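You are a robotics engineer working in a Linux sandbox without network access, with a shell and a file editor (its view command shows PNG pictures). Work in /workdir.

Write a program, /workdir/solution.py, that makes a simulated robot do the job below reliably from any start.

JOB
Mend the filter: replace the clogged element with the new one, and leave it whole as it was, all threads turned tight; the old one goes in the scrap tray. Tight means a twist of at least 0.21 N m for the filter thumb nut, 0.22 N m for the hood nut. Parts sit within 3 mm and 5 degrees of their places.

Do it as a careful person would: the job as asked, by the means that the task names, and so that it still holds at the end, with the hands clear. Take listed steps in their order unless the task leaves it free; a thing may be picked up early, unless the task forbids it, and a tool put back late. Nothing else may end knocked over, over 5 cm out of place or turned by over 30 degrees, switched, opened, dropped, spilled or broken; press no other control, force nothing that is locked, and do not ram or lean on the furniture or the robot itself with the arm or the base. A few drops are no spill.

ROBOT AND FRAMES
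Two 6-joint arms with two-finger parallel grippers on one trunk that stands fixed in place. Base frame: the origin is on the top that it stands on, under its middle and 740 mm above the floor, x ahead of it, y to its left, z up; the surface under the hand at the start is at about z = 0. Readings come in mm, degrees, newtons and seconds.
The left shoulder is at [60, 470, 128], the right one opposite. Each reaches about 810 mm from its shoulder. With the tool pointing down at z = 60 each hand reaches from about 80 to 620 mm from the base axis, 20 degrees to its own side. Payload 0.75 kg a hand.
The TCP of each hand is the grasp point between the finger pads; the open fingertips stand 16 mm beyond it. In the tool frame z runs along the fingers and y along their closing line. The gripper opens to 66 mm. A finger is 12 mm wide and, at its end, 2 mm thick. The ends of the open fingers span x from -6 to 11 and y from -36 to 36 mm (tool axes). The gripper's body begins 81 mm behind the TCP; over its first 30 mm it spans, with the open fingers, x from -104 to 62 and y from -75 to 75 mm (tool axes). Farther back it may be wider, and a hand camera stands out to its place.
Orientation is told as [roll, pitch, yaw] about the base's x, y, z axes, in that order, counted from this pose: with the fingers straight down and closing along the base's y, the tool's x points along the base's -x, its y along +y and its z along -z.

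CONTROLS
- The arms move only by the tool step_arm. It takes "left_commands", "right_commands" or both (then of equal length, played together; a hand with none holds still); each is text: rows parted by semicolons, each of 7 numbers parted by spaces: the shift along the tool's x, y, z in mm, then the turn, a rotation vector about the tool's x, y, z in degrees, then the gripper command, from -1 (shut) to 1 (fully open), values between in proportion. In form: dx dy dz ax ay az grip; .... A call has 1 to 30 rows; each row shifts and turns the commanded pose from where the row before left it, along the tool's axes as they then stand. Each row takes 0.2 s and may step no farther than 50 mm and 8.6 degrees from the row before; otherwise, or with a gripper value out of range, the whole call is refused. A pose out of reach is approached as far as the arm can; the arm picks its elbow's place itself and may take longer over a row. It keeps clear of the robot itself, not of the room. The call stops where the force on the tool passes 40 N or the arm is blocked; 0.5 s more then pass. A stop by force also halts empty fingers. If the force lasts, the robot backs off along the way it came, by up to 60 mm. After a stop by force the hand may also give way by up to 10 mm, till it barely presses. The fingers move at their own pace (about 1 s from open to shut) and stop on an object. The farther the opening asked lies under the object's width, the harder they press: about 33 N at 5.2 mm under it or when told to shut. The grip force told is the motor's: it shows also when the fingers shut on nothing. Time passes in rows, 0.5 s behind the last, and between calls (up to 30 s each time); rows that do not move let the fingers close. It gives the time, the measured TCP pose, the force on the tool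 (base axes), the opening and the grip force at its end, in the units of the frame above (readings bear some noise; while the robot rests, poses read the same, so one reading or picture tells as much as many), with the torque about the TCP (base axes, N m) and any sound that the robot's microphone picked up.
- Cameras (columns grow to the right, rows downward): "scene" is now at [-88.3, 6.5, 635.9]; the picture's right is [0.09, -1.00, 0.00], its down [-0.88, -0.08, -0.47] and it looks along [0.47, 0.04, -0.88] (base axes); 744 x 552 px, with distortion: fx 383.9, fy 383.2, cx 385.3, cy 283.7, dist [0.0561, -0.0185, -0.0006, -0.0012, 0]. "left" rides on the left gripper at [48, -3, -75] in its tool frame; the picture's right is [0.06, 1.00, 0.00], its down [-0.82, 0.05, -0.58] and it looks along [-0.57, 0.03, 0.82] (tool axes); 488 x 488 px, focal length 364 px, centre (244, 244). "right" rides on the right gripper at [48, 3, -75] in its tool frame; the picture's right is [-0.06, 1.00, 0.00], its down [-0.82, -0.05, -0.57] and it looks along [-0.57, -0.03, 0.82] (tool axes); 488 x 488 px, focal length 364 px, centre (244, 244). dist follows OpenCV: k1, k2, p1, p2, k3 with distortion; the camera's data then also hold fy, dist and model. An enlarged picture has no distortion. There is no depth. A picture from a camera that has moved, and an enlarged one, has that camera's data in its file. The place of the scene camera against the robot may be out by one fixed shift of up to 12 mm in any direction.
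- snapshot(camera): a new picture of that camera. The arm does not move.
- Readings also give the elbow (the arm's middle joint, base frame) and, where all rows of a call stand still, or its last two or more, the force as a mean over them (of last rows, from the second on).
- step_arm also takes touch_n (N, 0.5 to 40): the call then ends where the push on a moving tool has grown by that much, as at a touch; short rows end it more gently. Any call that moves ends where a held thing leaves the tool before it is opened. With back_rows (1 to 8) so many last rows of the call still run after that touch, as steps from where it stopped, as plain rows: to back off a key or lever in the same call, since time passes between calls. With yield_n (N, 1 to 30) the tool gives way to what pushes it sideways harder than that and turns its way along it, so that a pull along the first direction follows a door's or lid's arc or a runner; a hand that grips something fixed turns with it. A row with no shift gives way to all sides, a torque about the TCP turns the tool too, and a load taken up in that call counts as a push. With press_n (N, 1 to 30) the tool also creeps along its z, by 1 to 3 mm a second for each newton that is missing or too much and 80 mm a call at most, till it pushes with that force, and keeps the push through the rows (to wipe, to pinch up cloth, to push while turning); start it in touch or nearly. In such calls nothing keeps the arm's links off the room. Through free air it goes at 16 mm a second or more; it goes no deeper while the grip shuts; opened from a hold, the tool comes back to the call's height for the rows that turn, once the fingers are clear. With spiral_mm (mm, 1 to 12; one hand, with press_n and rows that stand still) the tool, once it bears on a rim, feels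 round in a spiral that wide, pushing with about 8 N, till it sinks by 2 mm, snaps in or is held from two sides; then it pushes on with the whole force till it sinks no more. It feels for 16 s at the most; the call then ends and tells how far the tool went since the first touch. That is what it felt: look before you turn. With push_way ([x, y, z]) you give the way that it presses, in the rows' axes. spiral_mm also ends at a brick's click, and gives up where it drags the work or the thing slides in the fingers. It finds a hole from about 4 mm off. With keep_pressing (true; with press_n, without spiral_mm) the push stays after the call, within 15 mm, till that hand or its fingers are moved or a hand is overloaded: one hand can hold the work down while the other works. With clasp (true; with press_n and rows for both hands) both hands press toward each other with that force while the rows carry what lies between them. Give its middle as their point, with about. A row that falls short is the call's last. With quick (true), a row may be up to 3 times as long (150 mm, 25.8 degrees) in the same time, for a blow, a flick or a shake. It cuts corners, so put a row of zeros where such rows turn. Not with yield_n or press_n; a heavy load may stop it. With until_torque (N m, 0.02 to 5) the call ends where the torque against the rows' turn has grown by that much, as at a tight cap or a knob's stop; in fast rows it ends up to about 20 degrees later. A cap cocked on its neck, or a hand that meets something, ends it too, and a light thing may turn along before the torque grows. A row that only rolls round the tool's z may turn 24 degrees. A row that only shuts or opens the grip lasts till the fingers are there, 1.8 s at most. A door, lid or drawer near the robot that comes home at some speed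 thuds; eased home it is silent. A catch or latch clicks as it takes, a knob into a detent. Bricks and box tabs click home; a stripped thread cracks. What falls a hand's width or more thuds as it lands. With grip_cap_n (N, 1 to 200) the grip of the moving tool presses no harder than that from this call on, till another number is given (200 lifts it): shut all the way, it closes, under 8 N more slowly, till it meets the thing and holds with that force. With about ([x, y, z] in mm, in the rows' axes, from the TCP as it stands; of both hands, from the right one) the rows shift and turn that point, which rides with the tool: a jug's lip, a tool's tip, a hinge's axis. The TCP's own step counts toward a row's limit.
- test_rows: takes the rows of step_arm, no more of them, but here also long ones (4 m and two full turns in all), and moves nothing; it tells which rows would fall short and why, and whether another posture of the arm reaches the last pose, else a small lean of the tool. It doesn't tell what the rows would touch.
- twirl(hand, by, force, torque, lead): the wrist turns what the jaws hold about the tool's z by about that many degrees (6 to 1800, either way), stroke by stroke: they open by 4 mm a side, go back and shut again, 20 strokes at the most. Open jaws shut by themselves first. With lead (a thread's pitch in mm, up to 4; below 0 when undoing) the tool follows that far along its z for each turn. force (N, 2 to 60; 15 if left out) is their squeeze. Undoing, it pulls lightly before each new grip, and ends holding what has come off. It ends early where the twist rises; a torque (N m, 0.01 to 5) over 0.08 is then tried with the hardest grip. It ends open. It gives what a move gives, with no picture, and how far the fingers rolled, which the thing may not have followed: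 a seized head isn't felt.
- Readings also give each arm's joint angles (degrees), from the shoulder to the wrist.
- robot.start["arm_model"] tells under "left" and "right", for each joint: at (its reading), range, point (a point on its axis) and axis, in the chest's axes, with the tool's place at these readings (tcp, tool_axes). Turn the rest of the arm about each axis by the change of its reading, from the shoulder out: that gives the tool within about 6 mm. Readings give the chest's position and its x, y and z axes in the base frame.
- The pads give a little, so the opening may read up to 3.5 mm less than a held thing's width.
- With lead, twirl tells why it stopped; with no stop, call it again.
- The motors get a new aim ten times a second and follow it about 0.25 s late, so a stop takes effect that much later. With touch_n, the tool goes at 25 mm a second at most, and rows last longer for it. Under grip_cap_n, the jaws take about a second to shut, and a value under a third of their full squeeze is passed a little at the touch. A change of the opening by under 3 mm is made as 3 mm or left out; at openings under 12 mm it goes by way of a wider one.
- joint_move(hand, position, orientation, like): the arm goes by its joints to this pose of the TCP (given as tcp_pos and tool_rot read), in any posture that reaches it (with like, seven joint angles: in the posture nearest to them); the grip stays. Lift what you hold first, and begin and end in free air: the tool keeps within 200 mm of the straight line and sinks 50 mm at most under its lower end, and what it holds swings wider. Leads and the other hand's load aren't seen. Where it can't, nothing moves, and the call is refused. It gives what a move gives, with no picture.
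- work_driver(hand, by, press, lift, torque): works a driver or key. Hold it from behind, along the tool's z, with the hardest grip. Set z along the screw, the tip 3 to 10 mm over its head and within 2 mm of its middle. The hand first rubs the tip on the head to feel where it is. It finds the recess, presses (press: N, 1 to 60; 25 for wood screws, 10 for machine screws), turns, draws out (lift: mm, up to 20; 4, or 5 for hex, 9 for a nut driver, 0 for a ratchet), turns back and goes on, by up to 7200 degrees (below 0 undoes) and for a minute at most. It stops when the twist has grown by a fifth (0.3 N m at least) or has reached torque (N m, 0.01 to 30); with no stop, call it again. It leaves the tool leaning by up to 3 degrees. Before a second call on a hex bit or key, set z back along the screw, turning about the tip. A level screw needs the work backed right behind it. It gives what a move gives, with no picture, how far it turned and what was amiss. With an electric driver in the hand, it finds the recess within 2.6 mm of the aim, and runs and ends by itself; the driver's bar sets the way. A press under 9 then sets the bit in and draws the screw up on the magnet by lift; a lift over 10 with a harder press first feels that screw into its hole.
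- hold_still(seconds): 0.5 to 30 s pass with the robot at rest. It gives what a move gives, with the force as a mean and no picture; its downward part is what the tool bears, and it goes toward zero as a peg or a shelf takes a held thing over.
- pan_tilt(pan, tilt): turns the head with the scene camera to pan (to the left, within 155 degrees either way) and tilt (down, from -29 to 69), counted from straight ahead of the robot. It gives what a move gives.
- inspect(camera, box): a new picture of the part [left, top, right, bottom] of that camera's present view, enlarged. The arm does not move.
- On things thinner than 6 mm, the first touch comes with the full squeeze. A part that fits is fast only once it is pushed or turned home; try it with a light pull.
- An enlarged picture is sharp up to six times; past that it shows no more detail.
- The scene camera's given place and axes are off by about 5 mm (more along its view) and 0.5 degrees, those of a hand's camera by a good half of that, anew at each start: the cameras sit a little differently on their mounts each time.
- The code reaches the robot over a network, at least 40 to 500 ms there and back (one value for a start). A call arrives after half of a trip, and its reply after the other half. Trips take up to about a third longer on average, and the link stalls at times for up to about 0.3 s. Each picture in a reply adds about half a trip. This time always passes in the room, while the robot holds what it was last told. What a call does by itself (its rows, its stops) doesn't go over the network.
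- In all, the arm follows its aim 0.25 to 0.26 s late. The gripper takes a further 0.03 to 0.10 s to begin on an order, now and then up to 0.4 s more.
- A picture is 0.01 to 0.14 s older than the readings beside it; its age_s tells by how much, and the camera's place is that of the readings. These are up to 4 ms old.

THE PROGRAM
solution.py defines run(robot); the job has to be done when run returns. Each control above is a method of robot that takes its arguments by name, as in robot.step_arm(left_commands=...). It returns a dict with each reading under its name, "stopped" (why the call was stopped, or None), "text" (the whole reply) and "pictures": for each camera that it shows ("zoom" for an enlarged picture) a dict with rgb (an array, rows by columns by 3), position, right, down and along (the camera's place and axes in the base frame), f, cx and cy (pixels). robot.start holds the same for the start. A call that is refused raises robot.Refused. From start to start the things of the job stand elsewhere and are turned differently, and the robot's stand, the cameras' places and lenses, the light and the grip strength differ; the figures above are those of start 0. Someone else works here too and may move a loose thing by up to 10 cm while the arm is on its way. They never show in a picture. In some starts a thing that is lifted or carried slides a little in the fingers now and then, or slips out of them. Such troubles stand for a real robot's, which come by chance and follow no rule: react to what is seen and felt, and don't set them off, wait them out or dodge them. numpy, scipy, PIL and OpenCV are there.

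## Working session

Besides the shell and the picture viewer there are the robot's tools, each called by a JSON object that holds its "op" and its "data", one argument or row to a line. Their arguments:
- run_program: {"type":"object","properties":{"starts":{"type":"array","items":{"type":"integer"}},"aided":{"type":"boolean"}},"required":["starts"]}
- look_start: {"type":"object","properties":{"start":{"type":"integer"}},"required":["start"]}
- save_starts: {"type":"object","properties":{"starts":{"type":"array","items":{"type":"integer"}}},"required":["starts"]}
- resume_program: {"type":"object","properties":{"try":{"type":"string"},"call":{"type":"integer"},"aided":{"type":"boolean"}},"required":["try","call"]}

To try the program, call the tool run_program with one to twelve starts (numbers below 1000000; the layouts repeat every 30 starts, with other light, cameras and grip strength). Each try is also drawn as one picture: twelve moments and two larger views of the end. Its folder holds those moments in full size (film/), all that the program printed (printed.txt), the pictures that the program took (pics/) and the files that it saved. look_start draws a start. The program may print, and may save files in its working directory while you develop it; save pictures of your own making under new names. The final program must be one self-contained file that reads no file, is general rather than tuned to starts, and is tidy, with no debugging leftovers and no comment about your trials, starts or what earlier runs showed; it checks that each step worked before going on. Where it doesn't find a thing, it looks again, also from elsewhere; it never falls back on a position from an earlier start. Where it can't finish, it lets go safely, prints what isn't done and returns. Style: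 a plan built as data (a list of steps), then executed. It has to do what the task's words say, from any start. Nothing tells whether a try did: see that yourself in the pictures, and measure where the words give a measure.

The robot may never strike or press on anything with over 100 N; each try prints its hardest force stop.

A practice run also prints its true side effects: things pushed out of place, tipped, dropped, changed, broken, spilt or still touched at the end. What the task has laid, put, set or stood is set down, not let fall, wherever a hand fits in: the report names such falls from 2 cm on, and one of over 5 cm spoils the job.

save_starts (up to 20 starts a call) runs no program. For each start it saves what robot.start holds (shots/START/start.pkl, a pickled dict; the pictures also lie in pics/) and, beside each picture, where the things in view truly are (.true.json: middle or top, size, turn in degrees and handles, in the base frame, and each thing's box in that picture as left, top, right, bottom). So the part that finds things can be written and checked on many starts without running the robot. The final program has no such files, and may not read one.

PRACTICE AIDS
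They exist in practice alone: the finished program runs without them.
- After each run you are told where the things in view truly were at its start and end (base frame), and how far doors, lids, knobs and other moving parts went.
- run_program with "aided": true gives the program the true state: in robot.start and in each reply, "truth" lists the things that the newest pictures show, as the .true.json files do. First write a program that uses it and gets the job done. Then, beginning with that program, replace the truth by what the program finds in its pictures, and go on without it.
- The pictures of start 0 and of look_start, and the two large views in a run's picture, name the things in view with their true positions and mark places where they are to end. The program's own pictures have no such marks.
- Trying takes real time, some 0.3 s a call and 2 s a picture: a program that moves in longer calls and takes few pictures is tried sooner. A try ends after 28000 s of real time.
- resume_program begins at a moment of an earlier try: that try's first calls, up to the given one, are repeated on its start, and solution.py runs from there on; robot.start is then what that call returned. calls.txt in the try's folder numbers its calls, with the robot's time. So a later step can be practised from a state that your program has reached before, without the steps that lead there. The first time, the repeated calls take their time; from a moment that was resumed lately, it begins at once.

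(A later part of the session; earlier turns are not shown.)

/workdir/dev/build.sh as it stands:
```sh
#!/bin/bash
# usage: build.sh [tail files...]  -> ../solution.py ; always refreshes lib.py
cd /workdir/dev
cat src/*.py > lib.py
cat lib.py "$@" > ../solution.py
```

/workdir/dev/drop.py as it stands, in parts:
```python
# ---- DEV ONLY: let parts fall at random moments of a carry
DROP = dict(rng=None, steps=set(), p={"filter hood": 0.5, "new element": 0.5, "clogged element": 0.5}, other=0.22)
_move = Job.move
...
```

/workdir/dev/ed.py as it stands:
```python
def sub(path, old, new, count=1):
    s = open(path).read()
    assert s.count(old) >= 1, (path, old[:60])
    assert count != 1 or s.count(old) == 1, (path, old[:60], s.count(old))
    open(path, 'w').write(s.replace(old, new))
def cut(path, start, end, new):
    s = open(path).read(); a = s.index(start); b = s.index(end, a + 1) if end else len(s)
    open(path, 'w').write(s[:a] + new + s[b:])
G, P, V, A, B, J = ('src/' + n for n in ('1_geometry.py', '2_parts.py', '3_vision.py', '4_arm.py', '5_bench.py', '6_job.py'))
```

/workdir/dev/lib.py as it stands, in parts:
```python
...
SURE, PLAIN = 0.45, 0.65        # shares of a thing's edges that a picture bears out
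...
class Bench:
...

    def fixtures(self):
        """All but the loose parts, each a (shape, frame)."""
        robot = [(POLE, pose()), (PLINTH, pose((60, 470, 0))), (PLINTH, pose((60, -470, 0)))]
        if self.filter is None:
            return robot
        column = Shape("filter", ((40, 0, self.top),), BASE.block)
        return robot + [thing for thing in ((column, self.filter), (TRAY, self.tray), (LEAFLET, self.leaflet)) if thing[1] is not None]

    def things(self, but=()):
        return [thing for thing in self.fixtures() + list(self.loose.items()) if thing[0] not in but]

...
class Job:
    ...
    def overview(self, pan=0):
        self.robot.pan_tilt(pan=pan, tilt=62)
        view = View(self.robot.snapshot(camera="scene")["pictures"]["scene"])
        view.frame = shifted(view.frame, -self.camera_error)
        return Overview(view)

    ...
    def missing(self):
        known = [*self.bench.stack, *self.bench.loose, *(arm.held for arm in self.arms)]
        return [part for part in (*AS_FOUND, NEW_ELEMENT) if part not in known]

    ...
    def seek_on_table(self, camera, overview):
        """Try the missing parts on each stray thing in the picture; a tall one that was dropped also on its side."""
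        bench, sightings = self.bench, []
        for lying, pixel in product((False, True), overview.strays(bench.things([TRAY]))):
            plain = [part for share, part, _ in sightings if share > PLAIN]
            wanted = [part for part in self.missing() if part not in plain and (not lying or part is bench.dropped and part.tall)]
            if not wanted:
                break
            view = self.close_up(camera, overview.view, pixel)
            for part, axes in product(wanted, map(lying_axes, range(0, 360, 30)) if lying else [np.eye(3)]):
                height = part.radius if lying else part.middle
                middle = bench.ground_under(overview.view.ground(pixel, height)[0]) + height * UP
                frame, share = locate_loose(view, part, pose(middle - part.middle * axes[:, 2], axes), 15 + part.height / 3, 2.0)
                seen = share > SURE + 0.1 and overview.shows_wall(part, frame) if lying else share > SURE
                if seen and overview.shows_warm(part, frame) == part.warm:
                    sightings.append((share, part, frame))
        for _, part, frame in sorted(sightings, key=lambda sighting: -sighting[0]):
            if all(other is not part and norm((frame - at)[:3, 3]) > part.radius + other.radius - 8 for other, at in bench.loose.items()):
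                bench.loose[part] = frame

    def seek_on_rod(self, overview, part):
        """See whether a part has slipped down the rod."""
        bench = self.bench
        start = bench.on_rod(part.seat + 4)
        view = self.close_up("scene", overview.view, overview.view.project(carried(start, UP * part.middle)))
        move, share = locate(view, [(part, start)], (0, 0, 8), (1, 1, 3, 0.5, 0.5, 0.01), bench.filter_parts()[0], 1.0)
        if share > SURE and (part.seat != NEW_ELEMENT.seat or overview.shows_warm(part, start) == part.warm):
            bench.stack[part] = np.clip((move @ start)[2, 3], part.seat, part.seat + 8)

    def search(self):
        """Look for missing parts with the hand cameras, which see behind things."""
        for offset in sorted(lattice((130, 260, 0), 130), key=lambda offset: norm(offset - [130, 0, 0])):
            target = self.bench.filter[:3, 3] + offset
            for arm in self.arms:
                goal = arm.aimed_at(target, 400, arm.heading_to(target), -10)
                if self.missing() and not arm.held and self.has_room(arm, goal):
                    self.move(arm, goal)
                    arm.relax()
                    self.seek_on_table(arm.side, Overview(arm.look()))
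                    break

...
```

View /tmp/m.png

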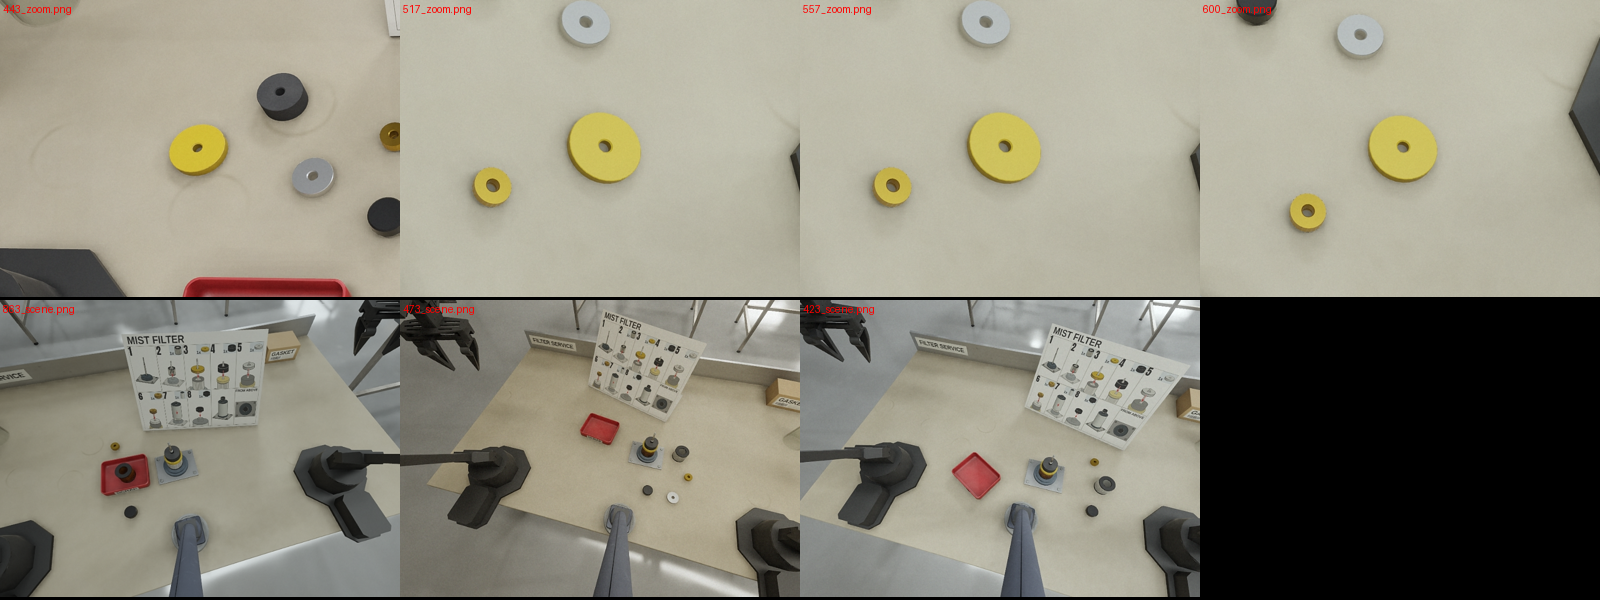

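```bash
cd /workdir/dev && python3 - <<'EOF'
from ed import *
sub(J,"plain = [part for share, part, _ in sightings if share > PLAIN]","plain = [part for share, part, _ in bench.sort_out(sightings) if share > PLAIN]")
cut(J,'        for _, part, frame in sorted(sightings','    def seek_on_rod(','''        bench.loose = {part: frame for _, part, frame in bench.sort_out(sightings)}

''')
sub(B,'''    def fixtures(self):''','''    def sort_out(self, sightings):
        """The known loose parts, and of the sightings (share, part, frame) the best of each part and each place."""
        kept = [(1.0, part, frame) for part, frame in self.loose.items()]
        for share, part, frame in sorted(sightings, key=lambda sighting: -sighting[0]):
            if all(other is not part and norm((frame - at)[:3, 3]) > part.radius + other.radius - 8 for _, other, at in kept):
                kept.append((share, part, frame))
        return kept

    def fixtures(self):''')
sub(J,'''        """Look for missing parts with the hand cameras, which see behind things."""
''','''        """Look for missing parts to both sides, and with the hand cameras, which see behind things."""
        for pan in (-25, 25):
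            if self.missing():
                self.seek_on_table("scene", self.overview(pan))
''')
EOF
./build.sh spy.py drop.py; python3 -c "import lib"; sed -i 's/p={"filter hood": 0.5, "new element": 0.5, "clogged element": 0.5}, other=0.22/p={"filter hood": 0.25, "new element": 0.7, "clogged element": 0.7}, other=0.3/' drop.py; ./build.sh spy.py drop.py
```

```text
(no output)
```

{"op": "run_program", "data": {
  "starts": [112,113,114,115,116,117,118,119,120,121],
  "aided": true
}}

```text
start 112: the program ran to its end; ended at 2132 s after 1137 calls; force stops 0; side effects: none; picture: runs/039_start112/film.png
truly, at the start (base frame, mm): new element middle [215.0, -162.0, 23.0], turned 43.0 degrees; baffle disc middle [170.0, 0.0, 78.0], turned -90.0 degrees; charcoal cartridge middle [170.0, 0.0, 92.0], turned -90.0 degrees; filter hood middle [170.0, 0.0, 85.0], turned -90.0 degrees; hood nut middle [170.0, 0.0, 160.0], turned -90.0 degrees; clogged element middle [170.0, 0.0, 51.0], turned -90.0 degrees; scrap tray top [66.0, 225.0, 4.0], turned -110.0 degrees; filter leaflet middle [461.0, 3.0, 133.0], turned -78.0 degrees; scrap tray middle [66.0, 225.0, 15.0], turned -110.0 degrees
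truly, at the end (base frame, mm): new element middle [171.0, 0.0, 51.0], turned 31.0 degrees; baffle disc middle [169.0, 0.0, 78.0], turned 48.0 degrees; charcoal cartridge middle [170.0, 0.0, 92.0], turned -66.0 degrees; filter hood middle [169.0, 0.0, 85.0], turned -92.0 degrees; hood nut middle [170.0, 0.0, 160.0], turned -77.0 degrees; clogged element middle [59.0, 225.0, 27.0], turned -1.0 degrees; scrap tray top [66.0, 225.0, 4.0], turned -110.0 degrees; gasket carton middle [600.0, -550.0, 35.0], turned -95.0 degrees; scrap tray middle [66.0, 225.0, 15.0], turned -110.0 degrees
[122] Trouble: dropped hood nut.
[326] Trouble: dropped clamp disc.
[428] Trouble: dropped baffle disc.
[563] Trouble: dropped baffle disc.
[700] Trouble: the clamp disc is not where it was.
[742] Trouble: dropped clamp disc.
[1137] The filter is mended.

start 113: the program ran to its end; ended at 4066 s after 2002 calls; force stops 0; side effects: mist element old was dropped, not set down; picture: runs/039_start113/film.png
truly, at the start (base frame, mm): new element middle [189.0, -320.0, 23.0], turned -45.0 degrees; baffle disc middle [270.0, -100.0, 78.0], turned -90.0 degrees; charcoal cartridge middle [270.0, -100.0, 92.0], turned -90.0 degrees; filter hood middle [270.0, -100.0, 85.0], turned -90.0 degrees; hood nut middle [270.0, -100.0, 160.0], turned -90.0 degrees; clogged element middle [270.0, -100.0, 51.0], turned -90.0 degrees; scrap tray top [157.0, 130.0, 4.0], turned -130.0 degrees; filter leaflet middle [512.0, -234.0, 133.0], turned -98.0 degrees
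truly, at the end (base frame, mm): 
[97] Trouble: dropped hood nut.
[233] Trouble: dropped clamp disc.
[268] Trouble: dropped charcoal cartridge.
[301] Trouble: dropped baffle disc.
[344] Trouble: dropped clogged element.
[445] Trouble: dropped baffle disc.
[831] Trouble: dropped hood nut.
[845] Trouble: the hood nut is not where it was.
[1147] Trouble: the hood nut does not go on.
[1413] Trouble: the hood nut does not go on.
[1694] Trouble: the hood nut does not go on.
[1978] Trouble: the hood nut does not go on.
[2002] Not done: start the hood nut; tighten the hood nut; check the tray and take the hands away.

start 114: the program ran to its end; ended at 3054 s after 1612 calls; force stops 2, the hardest at 40 N; side effects: none; picture: runs/039_start114/film.png
truly, at the start (base frame, mm): new element middle [320.0, -257.0, 23.0], turned 6.0 degrees; baffle disc middle [270.0, -100.0, 78.0], turned -90.0 degrees; charcoal cartridge middle [270.0, -100.0, 92.0], turned -90.0 degrees; filter hood middle [270.0, -100.0, 85.0], turned -90.0 degrees; hood nut middle [270.0, -100.0, 160.0], turned -90.0 degrees; clogged element middle [270.0, -100.0, 51.0], turned -90.0 degrees; scrap tray top [290.0, 93.0, 4.0], turned -83.0 degrees; filter leaflet middle [620.0, -149.0, 133.0], turned -87.0 degrees
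truly, at the end (base frame, mm): new element middle [270.0, -100.0, 50.0], turned 18.0 degrees; baffle disc middle [270.0, -100.0, 77.0], turned -152.0 degrees; charcoal cartridge middle [270.0, -100.0, 92.0], turned -14.0 degrees; clamp disc middle [270.0, -100.0, 106.0], turned -98.0 degrees; filter hood middle [467.0, -595.0, 65.0], turned -162.0 degrees; filter thumb nut middle [271.0, -100.0, 118.0], turned 3.0 degrees; hood nut middle [123.0, -131.0, 10.0], turned 104.0 degrees; clogged element middle [293.0, 88.0, 27.0], turned -75.0 degrees; scrap tray top [290.0, 93.0, 4.0], turned -83.0 degrees
[219] Trouble: dropped filter thumb nut.
[254] Trouble: dropped clamp disc.
[350] Trouble: dropped clogged element.
[397] Trouble: dropped new element.
[661] Trouble: dropped filter thumb nut.
[719] Trouble: the right arm was stopped (stopped in row 3 (right hand): the held thing left the tool; the commanded pose is now the mea
[948] Trouble: the right arm was stopped (stopped in row 1 (right hand): the force on the tool passed its limit at 40 N (the readings ar
[1068] Trouble: the right arm was stopped (stopped in row 1 (right hand): the force on the tool passed its limit at 40 N (the readings ar
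[1190] Trouble: the fingers missed the filter thumb nut.
[1224] Trouble: the fingers missed the filter thumb nut.
[1259] Trouble: the fingers missed the filter thumb nut.
[1298] Trouble: the fingers missed the filter thumb nut.
[1462] Trouble: the filter thumb nut does not get tight.
[1604] Trouble: the filter thumb nut does not get tight.
[1612] Not done: tighten the thumb nut; put on the hood; start the hood nut; tighten the hood nut; check the tray and take the hands away

start 115: the program ran to its end; ended at 1463 s after 736 calls; force stops 0; side effects: none; picture: runs/039_start115/film.png
truly, at the start (base frame, mm): new element middle [76.0, -226.0, 23.0], turned 152.0 degrees; baffle disc middle [220.0, -100.0, 78.0], turned -90.0 degrees; charcoal cartridge middle [220.0, -100.0, 92.0], turned -90.0 degrees; filter hood middle [220.0, -100.0, 85.0], turned -90.0 degrees; hood nut middle [220.0, -100.0, 160.0], turned -90.0 degrees; clogged element middle [220.0, -100.0, 51.0], turned -90.0 degrees; scrap tray top [140.0, 95.0, 4.0], turned -74.0 degrees; filter leaflet middle [580.0, -188.0, 133.0], turned -96.0 degrees
truly, at the end (base frame, mm): new element middle [220.0, -99.0, 51.0], turned 165.0 degrees; baffle disc middle [219.0, -100.0, 78.0], turned -91.0 degrees; charcoal cartridge middle [288.0, -343.0, 23.0], turned -112.0 degrees; clamp disc middle [318.0, -264.0, 5.0], turned -120.0 degrees; filter hood middle [428.0, -593.0, 65.0], turned -176.0 degrees; filter thumb nut middle [227.0, -267.0, 7.0], turned -23.0 degrees; hood nut middle [79.0, -127.0, 10.0], turned 79.0 degrees; clogged element middle [141.0, 98.0, 27.0], turned -75.0 degrees; scrap tray top [140.0, 95.0, 4.0], turned -74.0 degrees
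[367] Trouble: dropped new element.
[513] Trouble: dropped charcoal cartridge.
[537] Trouble: the charcoal cartridge is not where it was.
[644] Trouble: the charcoal cartridge is not to be seen.
[668] Trouble: the charcoal cartridge is not where it was.
[698] Trouble: the charcoal cartridge is not where it was.
[730] Trouble: the charcoal cartridge is not where it was.
[736] Not done: put on the charcoal cartridge; put on the clamp disc; start the thumb nut; tighten the thumb nut; put on the hood; start

start 116: the program ran to its end; ended at 1396 s after 767 calls; force stops 0; side effects: mist charcoal is still touched; picture: runs/039_start116/film.png
truly, at the start (base frame, mm): new element middle [110.0, -205.0, 23.0], turned 3.0 degrees; baffle disc middle [220.0, -50.0, 78.0], turned -90.0 degrees; charcoal cartridge middle [220.0, -50.0, 92.0], turned -90.0 degrees; filter hood middle [220.0, -50.0, 85.0], turned -90.0 degrees; hood nut middle [220.0, -50.0, 160.0], turned -90.0 degrees; clogged element middle [220.0, -50.0, 51.0], turned -90.0 degrees; scrap tray top [346.0, 173.0, 4.0], turned -128.0 degrees; filter leaflet middle [445.0, -168.0, 133.0], turned -93.0 degrees; scrap tray middle [346.0, 173.0, 15.0], turned -128.0 degrees
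truly, at the end (base frame, mm): 
[254] Trouble: dropped clamp disc.
[320] Trouble: dropped baffle disc.
[356] Trouble: dropped clogged element.
[396] Trouble: dropped new element.
[491] Trouble: dropped baffle disc.
[584] Trouble: dropped charcoal cartridge.
[628] Trouble: there is no room for the charcoal cartridge.
[647] Trouble: there is no room for the charcoal cartridge.
[659] Trouble: there is no room for the charcoal cartridge.
[669] Trouble: there is no room for the charcoal cartridge.
[686] Trouble: there is no room for the charcoal cartridge.
[689] Trouble: there is no room for the charcoal cartridge.
[704] Trouble: there is no room for the charcoal cartridge.
[724] Trouble: there is no room for the charcoal cartridge.
[738] Trouble: there is no room for the charcoal cartridge.
[751] Trouble: there is no room for the charcoal cartridge.
[767] Trouble: there is no room for the charcoal cartridge.
[767] Not done: put on the charcoal cartridge; put on the clamp disc; start the thumb nut; tighten the thumb nut; put on the hood; start

start 117: the program ran to its end; ended at 1505 s after 775 calls; force stops 0; side effects: mist element old was dropped, not set down; picture: runs/039_start117/film.png
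truly, at the start (base frame, mm): new element middle [230.0, -144.0, 23.0], turned 172.0 degrees; baffle disc middle [270.0, 50.0, 78.0], turned -90.0 degrees; charcoal cartridge middle [270.0, 50.0, 92.0], turned -90.0 degrees; filter hood middle [270.0, 50.0, 85.0], turned -90.0 degrees; hood nut middle [270.0, 50.0, 160.0], turned -90.0 degrees; clogged element middle [270.0, 50.0, 51.0], turned -90.0 degrees; scrap tray top [160.0, 256.0, 4.0], turned -69.0 degrees; scrap tray middle [160.0, 256.0, 15.0], turned -69.0 degrees; filter leaflet middle [543.0, 27.0, 133.0], turned -110.0 degrees
truly, at the end (base frame, mm): new element middle [271.0, 50.0, 51.0], turned 105.0 degrees; baffle disc middle [271.0, 49.0, 78.0], turned -90.0 degrees; charcoal cartridge middle [271.0, 49.0, 92.0], turned -90.0 degrees; clamp disc middle [271.0, 49.0, 107.0], turned -88.0 degrees; filter hood middle [475.0, 602.0, 65.0], turned -7.0 degrees; filter thumb nut middle [186.0, 172.0, 7.0], turned -72.0 degrees; hood nut middle [312.0, 210.0, 10.0], turned 128.0 degrees; clogged element middle [155.0, 227.0, 27.0], turned 0.0 degrees; scrap tray top [159.0, 259.0, 4.0], turned -69.0 degrees; scrap tray middle [159.0, 259.0, 15.0], turned -69.0 degrees
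[233] Trouble: dropped filter thumb nut.
[361] Trouble: dropped clogged element.
[415] Trouble: dropped new element.
[642] Trouble: the filter thumb nut is out of reach.
[667] Trouble: the filter thumb nut is out of reach.
[690] Trouble: the filter thumb nut is out of reach.
[715] Trouble: the filter thumb nut is not where it was.
[744] Trouble: the filter thumb nut is not where it was.
[771] Trouble: the filter thumb nut is out of reach.
[775] Not done: start the thumb nut; tighten the thumb nut; put on the hood; start the hood nut; tighten the hood nut; check the tray an

start 118: the program ran to its end; ended at 1288 s after 670 calls; force stops 0; side effects: mist element old was dropped, not set down; picture: runs/039_start118/film.png
truly, at the start (base frame, mm): new element middle [285.0, -148.0, 23.0], turned 110.0 degrees; baffle disc middle [270.0, 0.0, 78.0], turned -90.0 degrees; charcoal cartridge middle [270.0, 0.0, 92.0], turned -90.0 degrees; filter hood middle [270.0, 0.0, 85.0], turned -90.0 degrees; hood nut middle [270.0, 0.0, 160.0], turned -90.0 degrees; clogged element middle [270.0, 0.0, 51.0], turned -90.0 degrees; scrap tray top [208.0, 165.0, 4.0], turned -72.0 degrees; scrap tray middle [208.0, 165.0, 15.0], turned -72.0 degrees; filter leaflet middle [526.0, -22.0, 133.0], turned -104.0 degrees
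truly, at the end (base frame, mm): new element middle [285.0, -148.0, 23.0], turned 110.0 degrees; baffle disc middle [381.0, 321.0, 5.0], turned -48.0 degrees; charcoal cartridge middle [308.0, 258.0, 10.0], turned -39.0 degrees; clamp disc middle [84.0, 122.0, 5.0], turned 176.0 degrees; filter hood middle [457.0, 573.0, 65.0], turned -4.0 degrees; filter thumb nut middle [55.0, 46.0, 7.0], turned 45.0 degrees; hood nut middle [338.0, 170.0, 10.0], turned 125.0 degrees; clogged element middle [196.0, -50.0, 25.0], turned -29.0 degrees; scrap tray top [208.0, 165.0, 4.0], turned -72.0 degrees
[152] Trouble: dropped filter hood.
[310] Trouble: dropped filter thumb nut.
[456] Trouble: dropped clogged element.
[509] Trouble: the clogged element has fallen out of reach.
[538] Trouble: the clogged element has fallen out of reach.
[576] Trouble: the clogged element has fallen out of reach.
[618] Trouble: the clogged element has fallen out of reach.
[666] Trouble: the clogged element has fallen out of reach.
[670] Not done: put the clogged element in the scrap tray; put on the new element; put on the baffle disc; put on the charcoal cartridge

start 119: the program ran to its end; ended at 4060 s after 1859 calls; force stops 0; side effects: none; picture: runs/039_start119/film.png
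truly, at the start (base frame, mm): new element middle [177.0, -83.0, 23.0], turned 22.0 degrees; baffle disc middle [270.0, 50.0, 78.0], turned -90.0 degrees; charcoal cartridge middle [270.0, 50.0, 92.0], turned -90.0 degrees; filter hood middle [270.0, 50.0, 85.0], turned -90.0 degrees; hood nut middle [270.0, 50.0, 160.0], turned -90.0 degrees; clogged element middle [270.0, 50.0, 51.0], turned -90.0 degrees; scrap tray top [268.0, 298.0, 4.0], turned -92.0 degrees; scrap tray middle [268.0, 298.0, 15.0], turned -92.0 degrees
truly, at the end (base frame, mm): new element middle [271.0, 50.0, 51.0], turned 11.0 degrees; baffle disc middle [270.0, 50.0, 77.0], turned -163.0 degrees; charcoal cartridge middle [269.0, 50.0, 92.0], turned -151.0 degrees; clamp disc middle [269.0, 50.0, 106.0], turned -84.0 degrees; filter hood middle [258.0, 57.0, 103.0], turned -92.0 degrees; hood nut middle [112.0, 85.0, 10.0], turned 58.0 degrees; clogged element middle [268.0, 306.0, 27.0], turned 9.0 degrees; scrap tray top [267.0, 299.0, 4.0], turned -92.0 degrees; scrap tray middle [267.0, 299.0, 15.0], turned -92.0 degrees
[227] Trouble: dropped filter thumb nut.
[300] Trouble: dropped charcoal cartridge.
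[340] Trouble: dropped baffle disc.
[385] Trouble: dropped clogged element.
[434] Trouble: dropped new element.
[604] Trouble: dropped charcoal cartridge.
[691] Trouble: the clamp disc sits askew in the fingers.
[835] Trouble: the left arm was stopped (stopped in row 10 (left hand): the held thing left the tool; the commanded pose is now the meas
[995] Trouble: dropped filter hood.
[1162] Trouble: the filter hood is not to be seen.
[1336] Trouble: the filter hood is not to be seen.
[1506] Trouble: the filter hood is not to be seen.
[1672] Trouble: the filter hood is not to be seen.
[1852] Trouble: the filter hood is not to be seen.
[1859] Not done: put on the hood; start the hood nut; tighten the hood nut; check the tray and take the hands away.

start 120: the program ran to its end; ended at 3921 s after 2387 calls; force stops 0; side effects: none; picture: runs/039_start120/film.png
truly, at the start (base frame, mm): new element middle [269.0, -170.0, 23.0], turned -55.0 degrees; baffle disc middle [270.0, 0.0, 78.0], turned -90.0 degrees; charcoal cartridge middle [270.0, 0.0, 92.0], turned -90.0 degrees; filter hood middle [270.0, 0.0, 85.0], turned -90.0 degrees; hood nut middle [270.0, 0.0, 160.0], turned -90.0 degrees; clogged element middle [270.0, 0.0, 51.0], turned -90.0 degrees; scrap tray top [167.0, 188.0, 4.0], turned -63.0 degrees; scrap tray middle [167.0, 188.0, 15.0], turned -63.0 degrees; filter leaflet middle [611.0, -2.0, 133.0], turned -93.0 degrees
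truly, at the end (base frame, mm): 
[321] Trouble: dropped charcoal cartridge.
[846] Trouble: dropped hood nut.
[1153] Trouble: the hood nut does not go on.
[1438] Trouble: the hood nut does not go on.
[1742] Trouble: the hood nut does not go on.
[2047] Trouble: the hood nut does not go on.
[2364] Trouble: the hood nut does not go on.
[2387] Not done: start the hood nut; tighten the hood nut; check the tray and take the hands away.

start 121: the program ran to its end; ended at 473 s after 245 calls; force stops 0; side effects: none; picture: runs/039_start121/film.png
truly, at the start (base frame, mm): new element middle [296.0, -308.0, 23.0], turned -168.0 degrees; baffle disc middle [270.0, -150.0, 78.0], turned -90.0 degrees; charcoal cartridge middle [270.0, -150.0, 92.0], turned -90.0 degrees; filter hood middle [270.0, -150.0, 85.0], turned -90.0 degrees; hood nut middle [270.0, -150.0, 160.0], turned -90.0 degrees; clogged element middle [270.0, -150.0, 51.0], turned -90.0 degrees; scrap tray top [180.0, 65.0, 4.0], turned -116.0 degrees; filter leaflet middle [516.0, -135.0, 133.0], turned -108.0 degrees
truly, at the end (base frame, mm): new element middle [296.0, -308.0, 23.0], turned -168.0 degrees; baffle disc middle [270.0, -150.0, 78.0], turned -90.0 degrees; charcoal cartridge middle [270.0, -150.0, 92.0], turned -90.0 degrees; clamp disc middle [270.0, -150.0, 107.0], turned -90.0 degrees; filter hood middle [406.0, -486.0, 38.0], turned 148.0 degrees; filter thumb nut middle [270.0, -150.0, 118.0], turned -90.0 degrees; hood nut middle [124.0, -159.0, 10.0], turned 99.0 degrees; clogged element middle [270.0, -150.0, 51.0], turned -90.0 degrees; scrap tray top [180.0, 65.0, 4.0], turned -116.0 degrees
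[136] Trouble: dropped filter hood.
[160] Trouble: the filter hood has fallen out of reach.
[181] Trouble: the filter hood has fallen out of reach.
[201] Trouble: the filter hood has fallen out of reach.
[220] Trouble: the filter hood has fallen out of reach.
[241] Trouble: the filter hood has fallen out of reach.
[245] Not done: take off the hood; take off the thumb nut; take off the clamp disc; take off the charcoal cartridge; take off the baffle
```

```bash
cd /workdir/dev; wc -l src/*.py; cat build.sh; cat src/1_geometry.py src/2_parts.py
```

```text
  111 src/1_geometry.py
  106 src/2_parts.py
  277 src/3_vision.py
  350 src/4_arm.py
  256 src/5_bench.py
  545 src/6_job.py
 1645 total
#!/bin/bash
# usage: build.sh [tail files...]  -> ../solution.py ; always refreshes lib.py
cd /workdir/dev
cat src/*.py > lib.py
cat lib.py "$@" > ../solution.py
"""Mend the mist filter: take it apart, swap the clogged element for the new one, build it up again.

Lengths are in mm, angles in degrees, forces in N. Poses are 4 x 4 matrices; a part's frame lies
in the middle of its underside, with z along its axis.
"""
from dataclasses import dataclass
from functools import cached_property
from itertools import product

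import cv2
import numpy as np
from numpy.linalg import inv, norm
from scipy.spatial import ConvexHull
from scipy.spatial.transform import Rotation


class Trouble(Exception):
    """A step did not work out."""


# ---------------------------------------------------------------- geometry

UP, STILL = np.array([0.0, 0.0, 1.0]), np.zeros(3)
FINGERS_DOWN = np.diag([-1.0, 1.0, -1.0])


def pose(place=(0, 0, 0), axes=np.eye(3)):
    matrix = np.eye(4)
    matrix[:3, :3], matrix[:3, 3] = axes, place
    return matrix


def standing(place, heading=0.0):
    return pose(place, spin(2, heading))


def drawn_off(frame, by):
    """The frame moved by so much: straight up if it stands, up and along its z if it lies."""
    way = UP + frame[:3, 2]
    return shifted(frame, by * way / norm(way))


def spin(axis, degrees):
    """Rotation matrix about axis 0, 1 or 2."""
    c, s = np.cos(np.radians(degrees)), np.sin(np.radians(degrees))
    i, j = (axis + 1) % 3, (axis + 2) % 3
    matrix = np.eye(3)
    matrix[i, i], matrix[i, j], matrix[j, i], matrix[j, j] = c, -s, s, c
    return matrix


def turned(vector):
    return Rotation.from_rotvec(vector, degrees=True).as_matrix()


def turn_of(axes):
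    return Rotation.from_matrix(axes).as_rotvec(degrees=True)


def carried(frame, points):
    """Points given in a frame, told in that frame's parent."""
    return np.asarray(points, float) @ frame[:3, :3].T + frame[:3, 3]


def shifted(frame, by):
    return pose(frame[:3, 3] + by, frame[:3, :3])


def nudged(frame, change):
    """The frame shifted by change[:3] and turned about its origin by change[3:], in the parent's axes."""
    return pose(frame[:3, 3] + change[:3], turned(change[3:6]) @ frame[:3, :3])


def squared(frame, toward):
    """The frame spun about its own z till its y points as nearly as it can that way."""
    x = np.cross(toward, frame[:3, 2])
    x /= norm(x)
    return pose(frame[:3, 3], np.c_[x, np.cross(frame[:3, 2], x), frame[:3, 2]])


def tilt_of(frame):
    return np.degrees(np.arccos(np.clip(frame[2, 2], -1, 1)))


def lies(frame):
    return tilt_of(frame) > 45


def levelled(frame):
    """The frame turned a little so that it stands upright, or lies with its x pointing down."""
    return pose(frame[:3, 3], lying_axes(bearing(frame[:, 2])) if lies(frame) else spin(2, bearing(frame[:, 0])))


def lying_axes(heading):
    return spin(2, heading) @ spin(1, 90)


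def bearing(vector):
    return np.degrees(np.arctan2(vector[1], vector[0]))


def tool_axes(heading, lean=0.0):
    """Fingers down, the camera looking toward the heading, the fingertips leaning that way too."""
    return spin(2, heading) @ spin(1, -lean) @ FINGERS_DOWN


def between(start, end, share):
    turn = turn_of(end[:3, :3] @ start[:3, :3].T)
    return nudged(start, share * np.r_[end[:3, 3] - start[:3, 3], turn])


# ---------------------------------------------------------------- the things of the job

TIP = 16.5                      # the fingertips' reach beyond the TCP
ROD_TOP = 157.0
ROD_SHOULDER = 116.6            # under it the rod is thicker
TRAY_FLOOR = 4.0


@dataclass(frozen=True)
class Shape:
    """A thing as a pile of round tiers (radius, from z, to z) and a convex block."""
    name: str
    tiers: tuple = ()
    block: tuple = ()           # the block's corners
    rings: tuple = ()           # further round edges that it shows: (radius, z)
    lines: tuple = ()           # straight edges that it shows: (from, to)
    clear: tuple = ()           # tiers of clear plastic

    @cached_property
    def hull(self):
        """Points on its outside."""
        rim = np.array([spin(2, angle)[:, 0] for angle in range(0, 360, 30)])
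        rims = [rim * radius + z * UP for radius, *ends in self.tiers + self.clear for z in ends]
        return np.vstack(rims + [np.reshape(self.block, (-1, 3))])

    @cached_property
    def faces(self):
        return ConvexHull(self.block).equations

    @property
    def height(self):
        return self.hull[:, 2].max()

    @property
    def middle(self):
        """The height round which its tiers show."""
        return np.mean(np.array(self.tiers)[:, 1:])

    @property
    def radius(self):
        return norm(self.hull[:, :2], axis=1).max()

    @property
    def tall(self):
        return self.height > 1.5 * self.radius

    def gaps(self, points):
        """How far points, given in its own frame, lie outside it."""
        out, z = norm(points[:, :2], axis=1), points[:, 2]
        gaps = [(points @ self.faces[:, :3].T + self.faces[:, 3]).max(1)] if self.block else []
        for radius, foot, top in self.tiers + self.clear:
            beyond = np.stack([out - radius, np.maximum(foot - z, z - top)])
            gaps.append(norm(np.maximum(beyond, 0), axis=0) + np.minimum(beyond.max(0), 0))
        return np.min(gaps, 0)


@dataclass(frozen=True)
class Part(Shape):
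    """A part of the filter, and how it is handled."""
    seat: float = 0.0           # height of its underside in the whole filter
    width: float = 0.0          # where the fingers take it
    tips: float = 0.0           # height of the fingertips then, over its underside
    leans: tuple = (0,)         # of the hand that puts it on or takes it off
    narrows: float = ROD_TOP    # down to this height it has plenty of room on the rod
    weight: float = 0.3
    warm: bool = False          # whether it is yellow or brown
    pitch: float = 0.0          # a nut's thread
    tight: float = 0.0          # and the twist that it needs, in N m

    def grip(self, lean):
        """The tool's pose in the part's frame."""
        axes = tool_axes(0, lean)
        toward_corner = min(lean / 9, 5.5) if self.tips < 10 or lean > 45 else 0
        return pose(self.tips * UP - axes @ [(0.7 if self.pitch else 2) + toward_corner, 0, TIP], axes)


def rectangle(x, y, z):
    return ((x, y, z), (-x, y, z), (-x, -y, z), (x, -y, z))


def outline(corners):
    return tuple(zip(corners, corners[1:] + corners[:1]))


BASE = Shape("filter base", ((40, 6, 20), (32.1, 20, 28), (11.7, 28, 34.7), (4, 34.7, ROD_SHOULDER), (2.9, ROD_SHOULDER, 156)),
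             block=rectangle(50, 65, 0) + rectangle(50, 65, 10), lines=outline(rectangle(49.8, 65, 6)))
TRAY = Shape("scrap tray", block=rectangle(70, 55, 0) + rectangle(70, 55, 30))
LEAFLET = Shape("leaflet", block=tuple((x, y, z) for x, z in ((0, 0), (153, 265), (193, 0)) for y in (-210, 210)))
POLE = Shape("camera pole", ((48, 0, 12),), block=rectangle(32, 32, 0) + tuple((x - 140, y, z) for x, y, z in rectangle(32, 32, 600)))
PLINTH = Shape("foot of an arm", ((105, 0, 25), (75, 25, 150)))

ELEMENT = dict(tiers=((25, 0.4, 3), (24.4, 3, 41.4), (25, 41.4, 44.5)), rings=((12.65, 44.2),),
               seat=28, width=50, tips=34, leans=(28, 35, 42), narrows=40)
OLD_ELEMENT = Part("clogged element", warm=True, **ELEMENT)
NEW_ELEMENT = Part("new element", **ELEMENT)
BAFFLE = Part("baffle disc", ((27, 0.4, 8.5),), rings=((4.6, 8.3),), seat=73, width=54, tips=2.5, warm=True)
CHARCOAL = Part("charcoal cartridge", ((23, 0.4, 19.6),), rings=((4.6, 19.3),), seat=82, width=46, tips=6)
CLAMP = Part("clamp disc", ((19.8, 0.2, 8.8),), rings=((4.7, 8.4),), seat=102, width=40, tips=2.5)
THUMB_NUT = Part("filter thumb nut", ((8, 0, 3.3), (13.8, 3.3, 13.6)), rings=((5.2, 13.6),),
                 seat=111, width=28, tips=4, warm=True, pitch=1.25, tight=0.21)
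HOOD = Part("filter hood", ((37.5, 110.5, 115), (13.9, 115, 130)), rings=((4.3, 130),), clear=((37.5, 0, 110.5),),
            seat=20, width=28, tips=118.5, leans=(20, 28), narrows=51, weight=1.0)
HOOD_NUT = Part("hood nut", ((9, 0, 7), (17.6, 7, 18.2), (16, 18.2, 20)), seat=150, width=36, tips=6, pitch=1.0, tight=0.22)
AS_FOUND = (OLD_ELEMENT, BAFFLE, CHARCOAL, CLAMP, THUMB_NUT, HOOD, HOOD_NUT)
```

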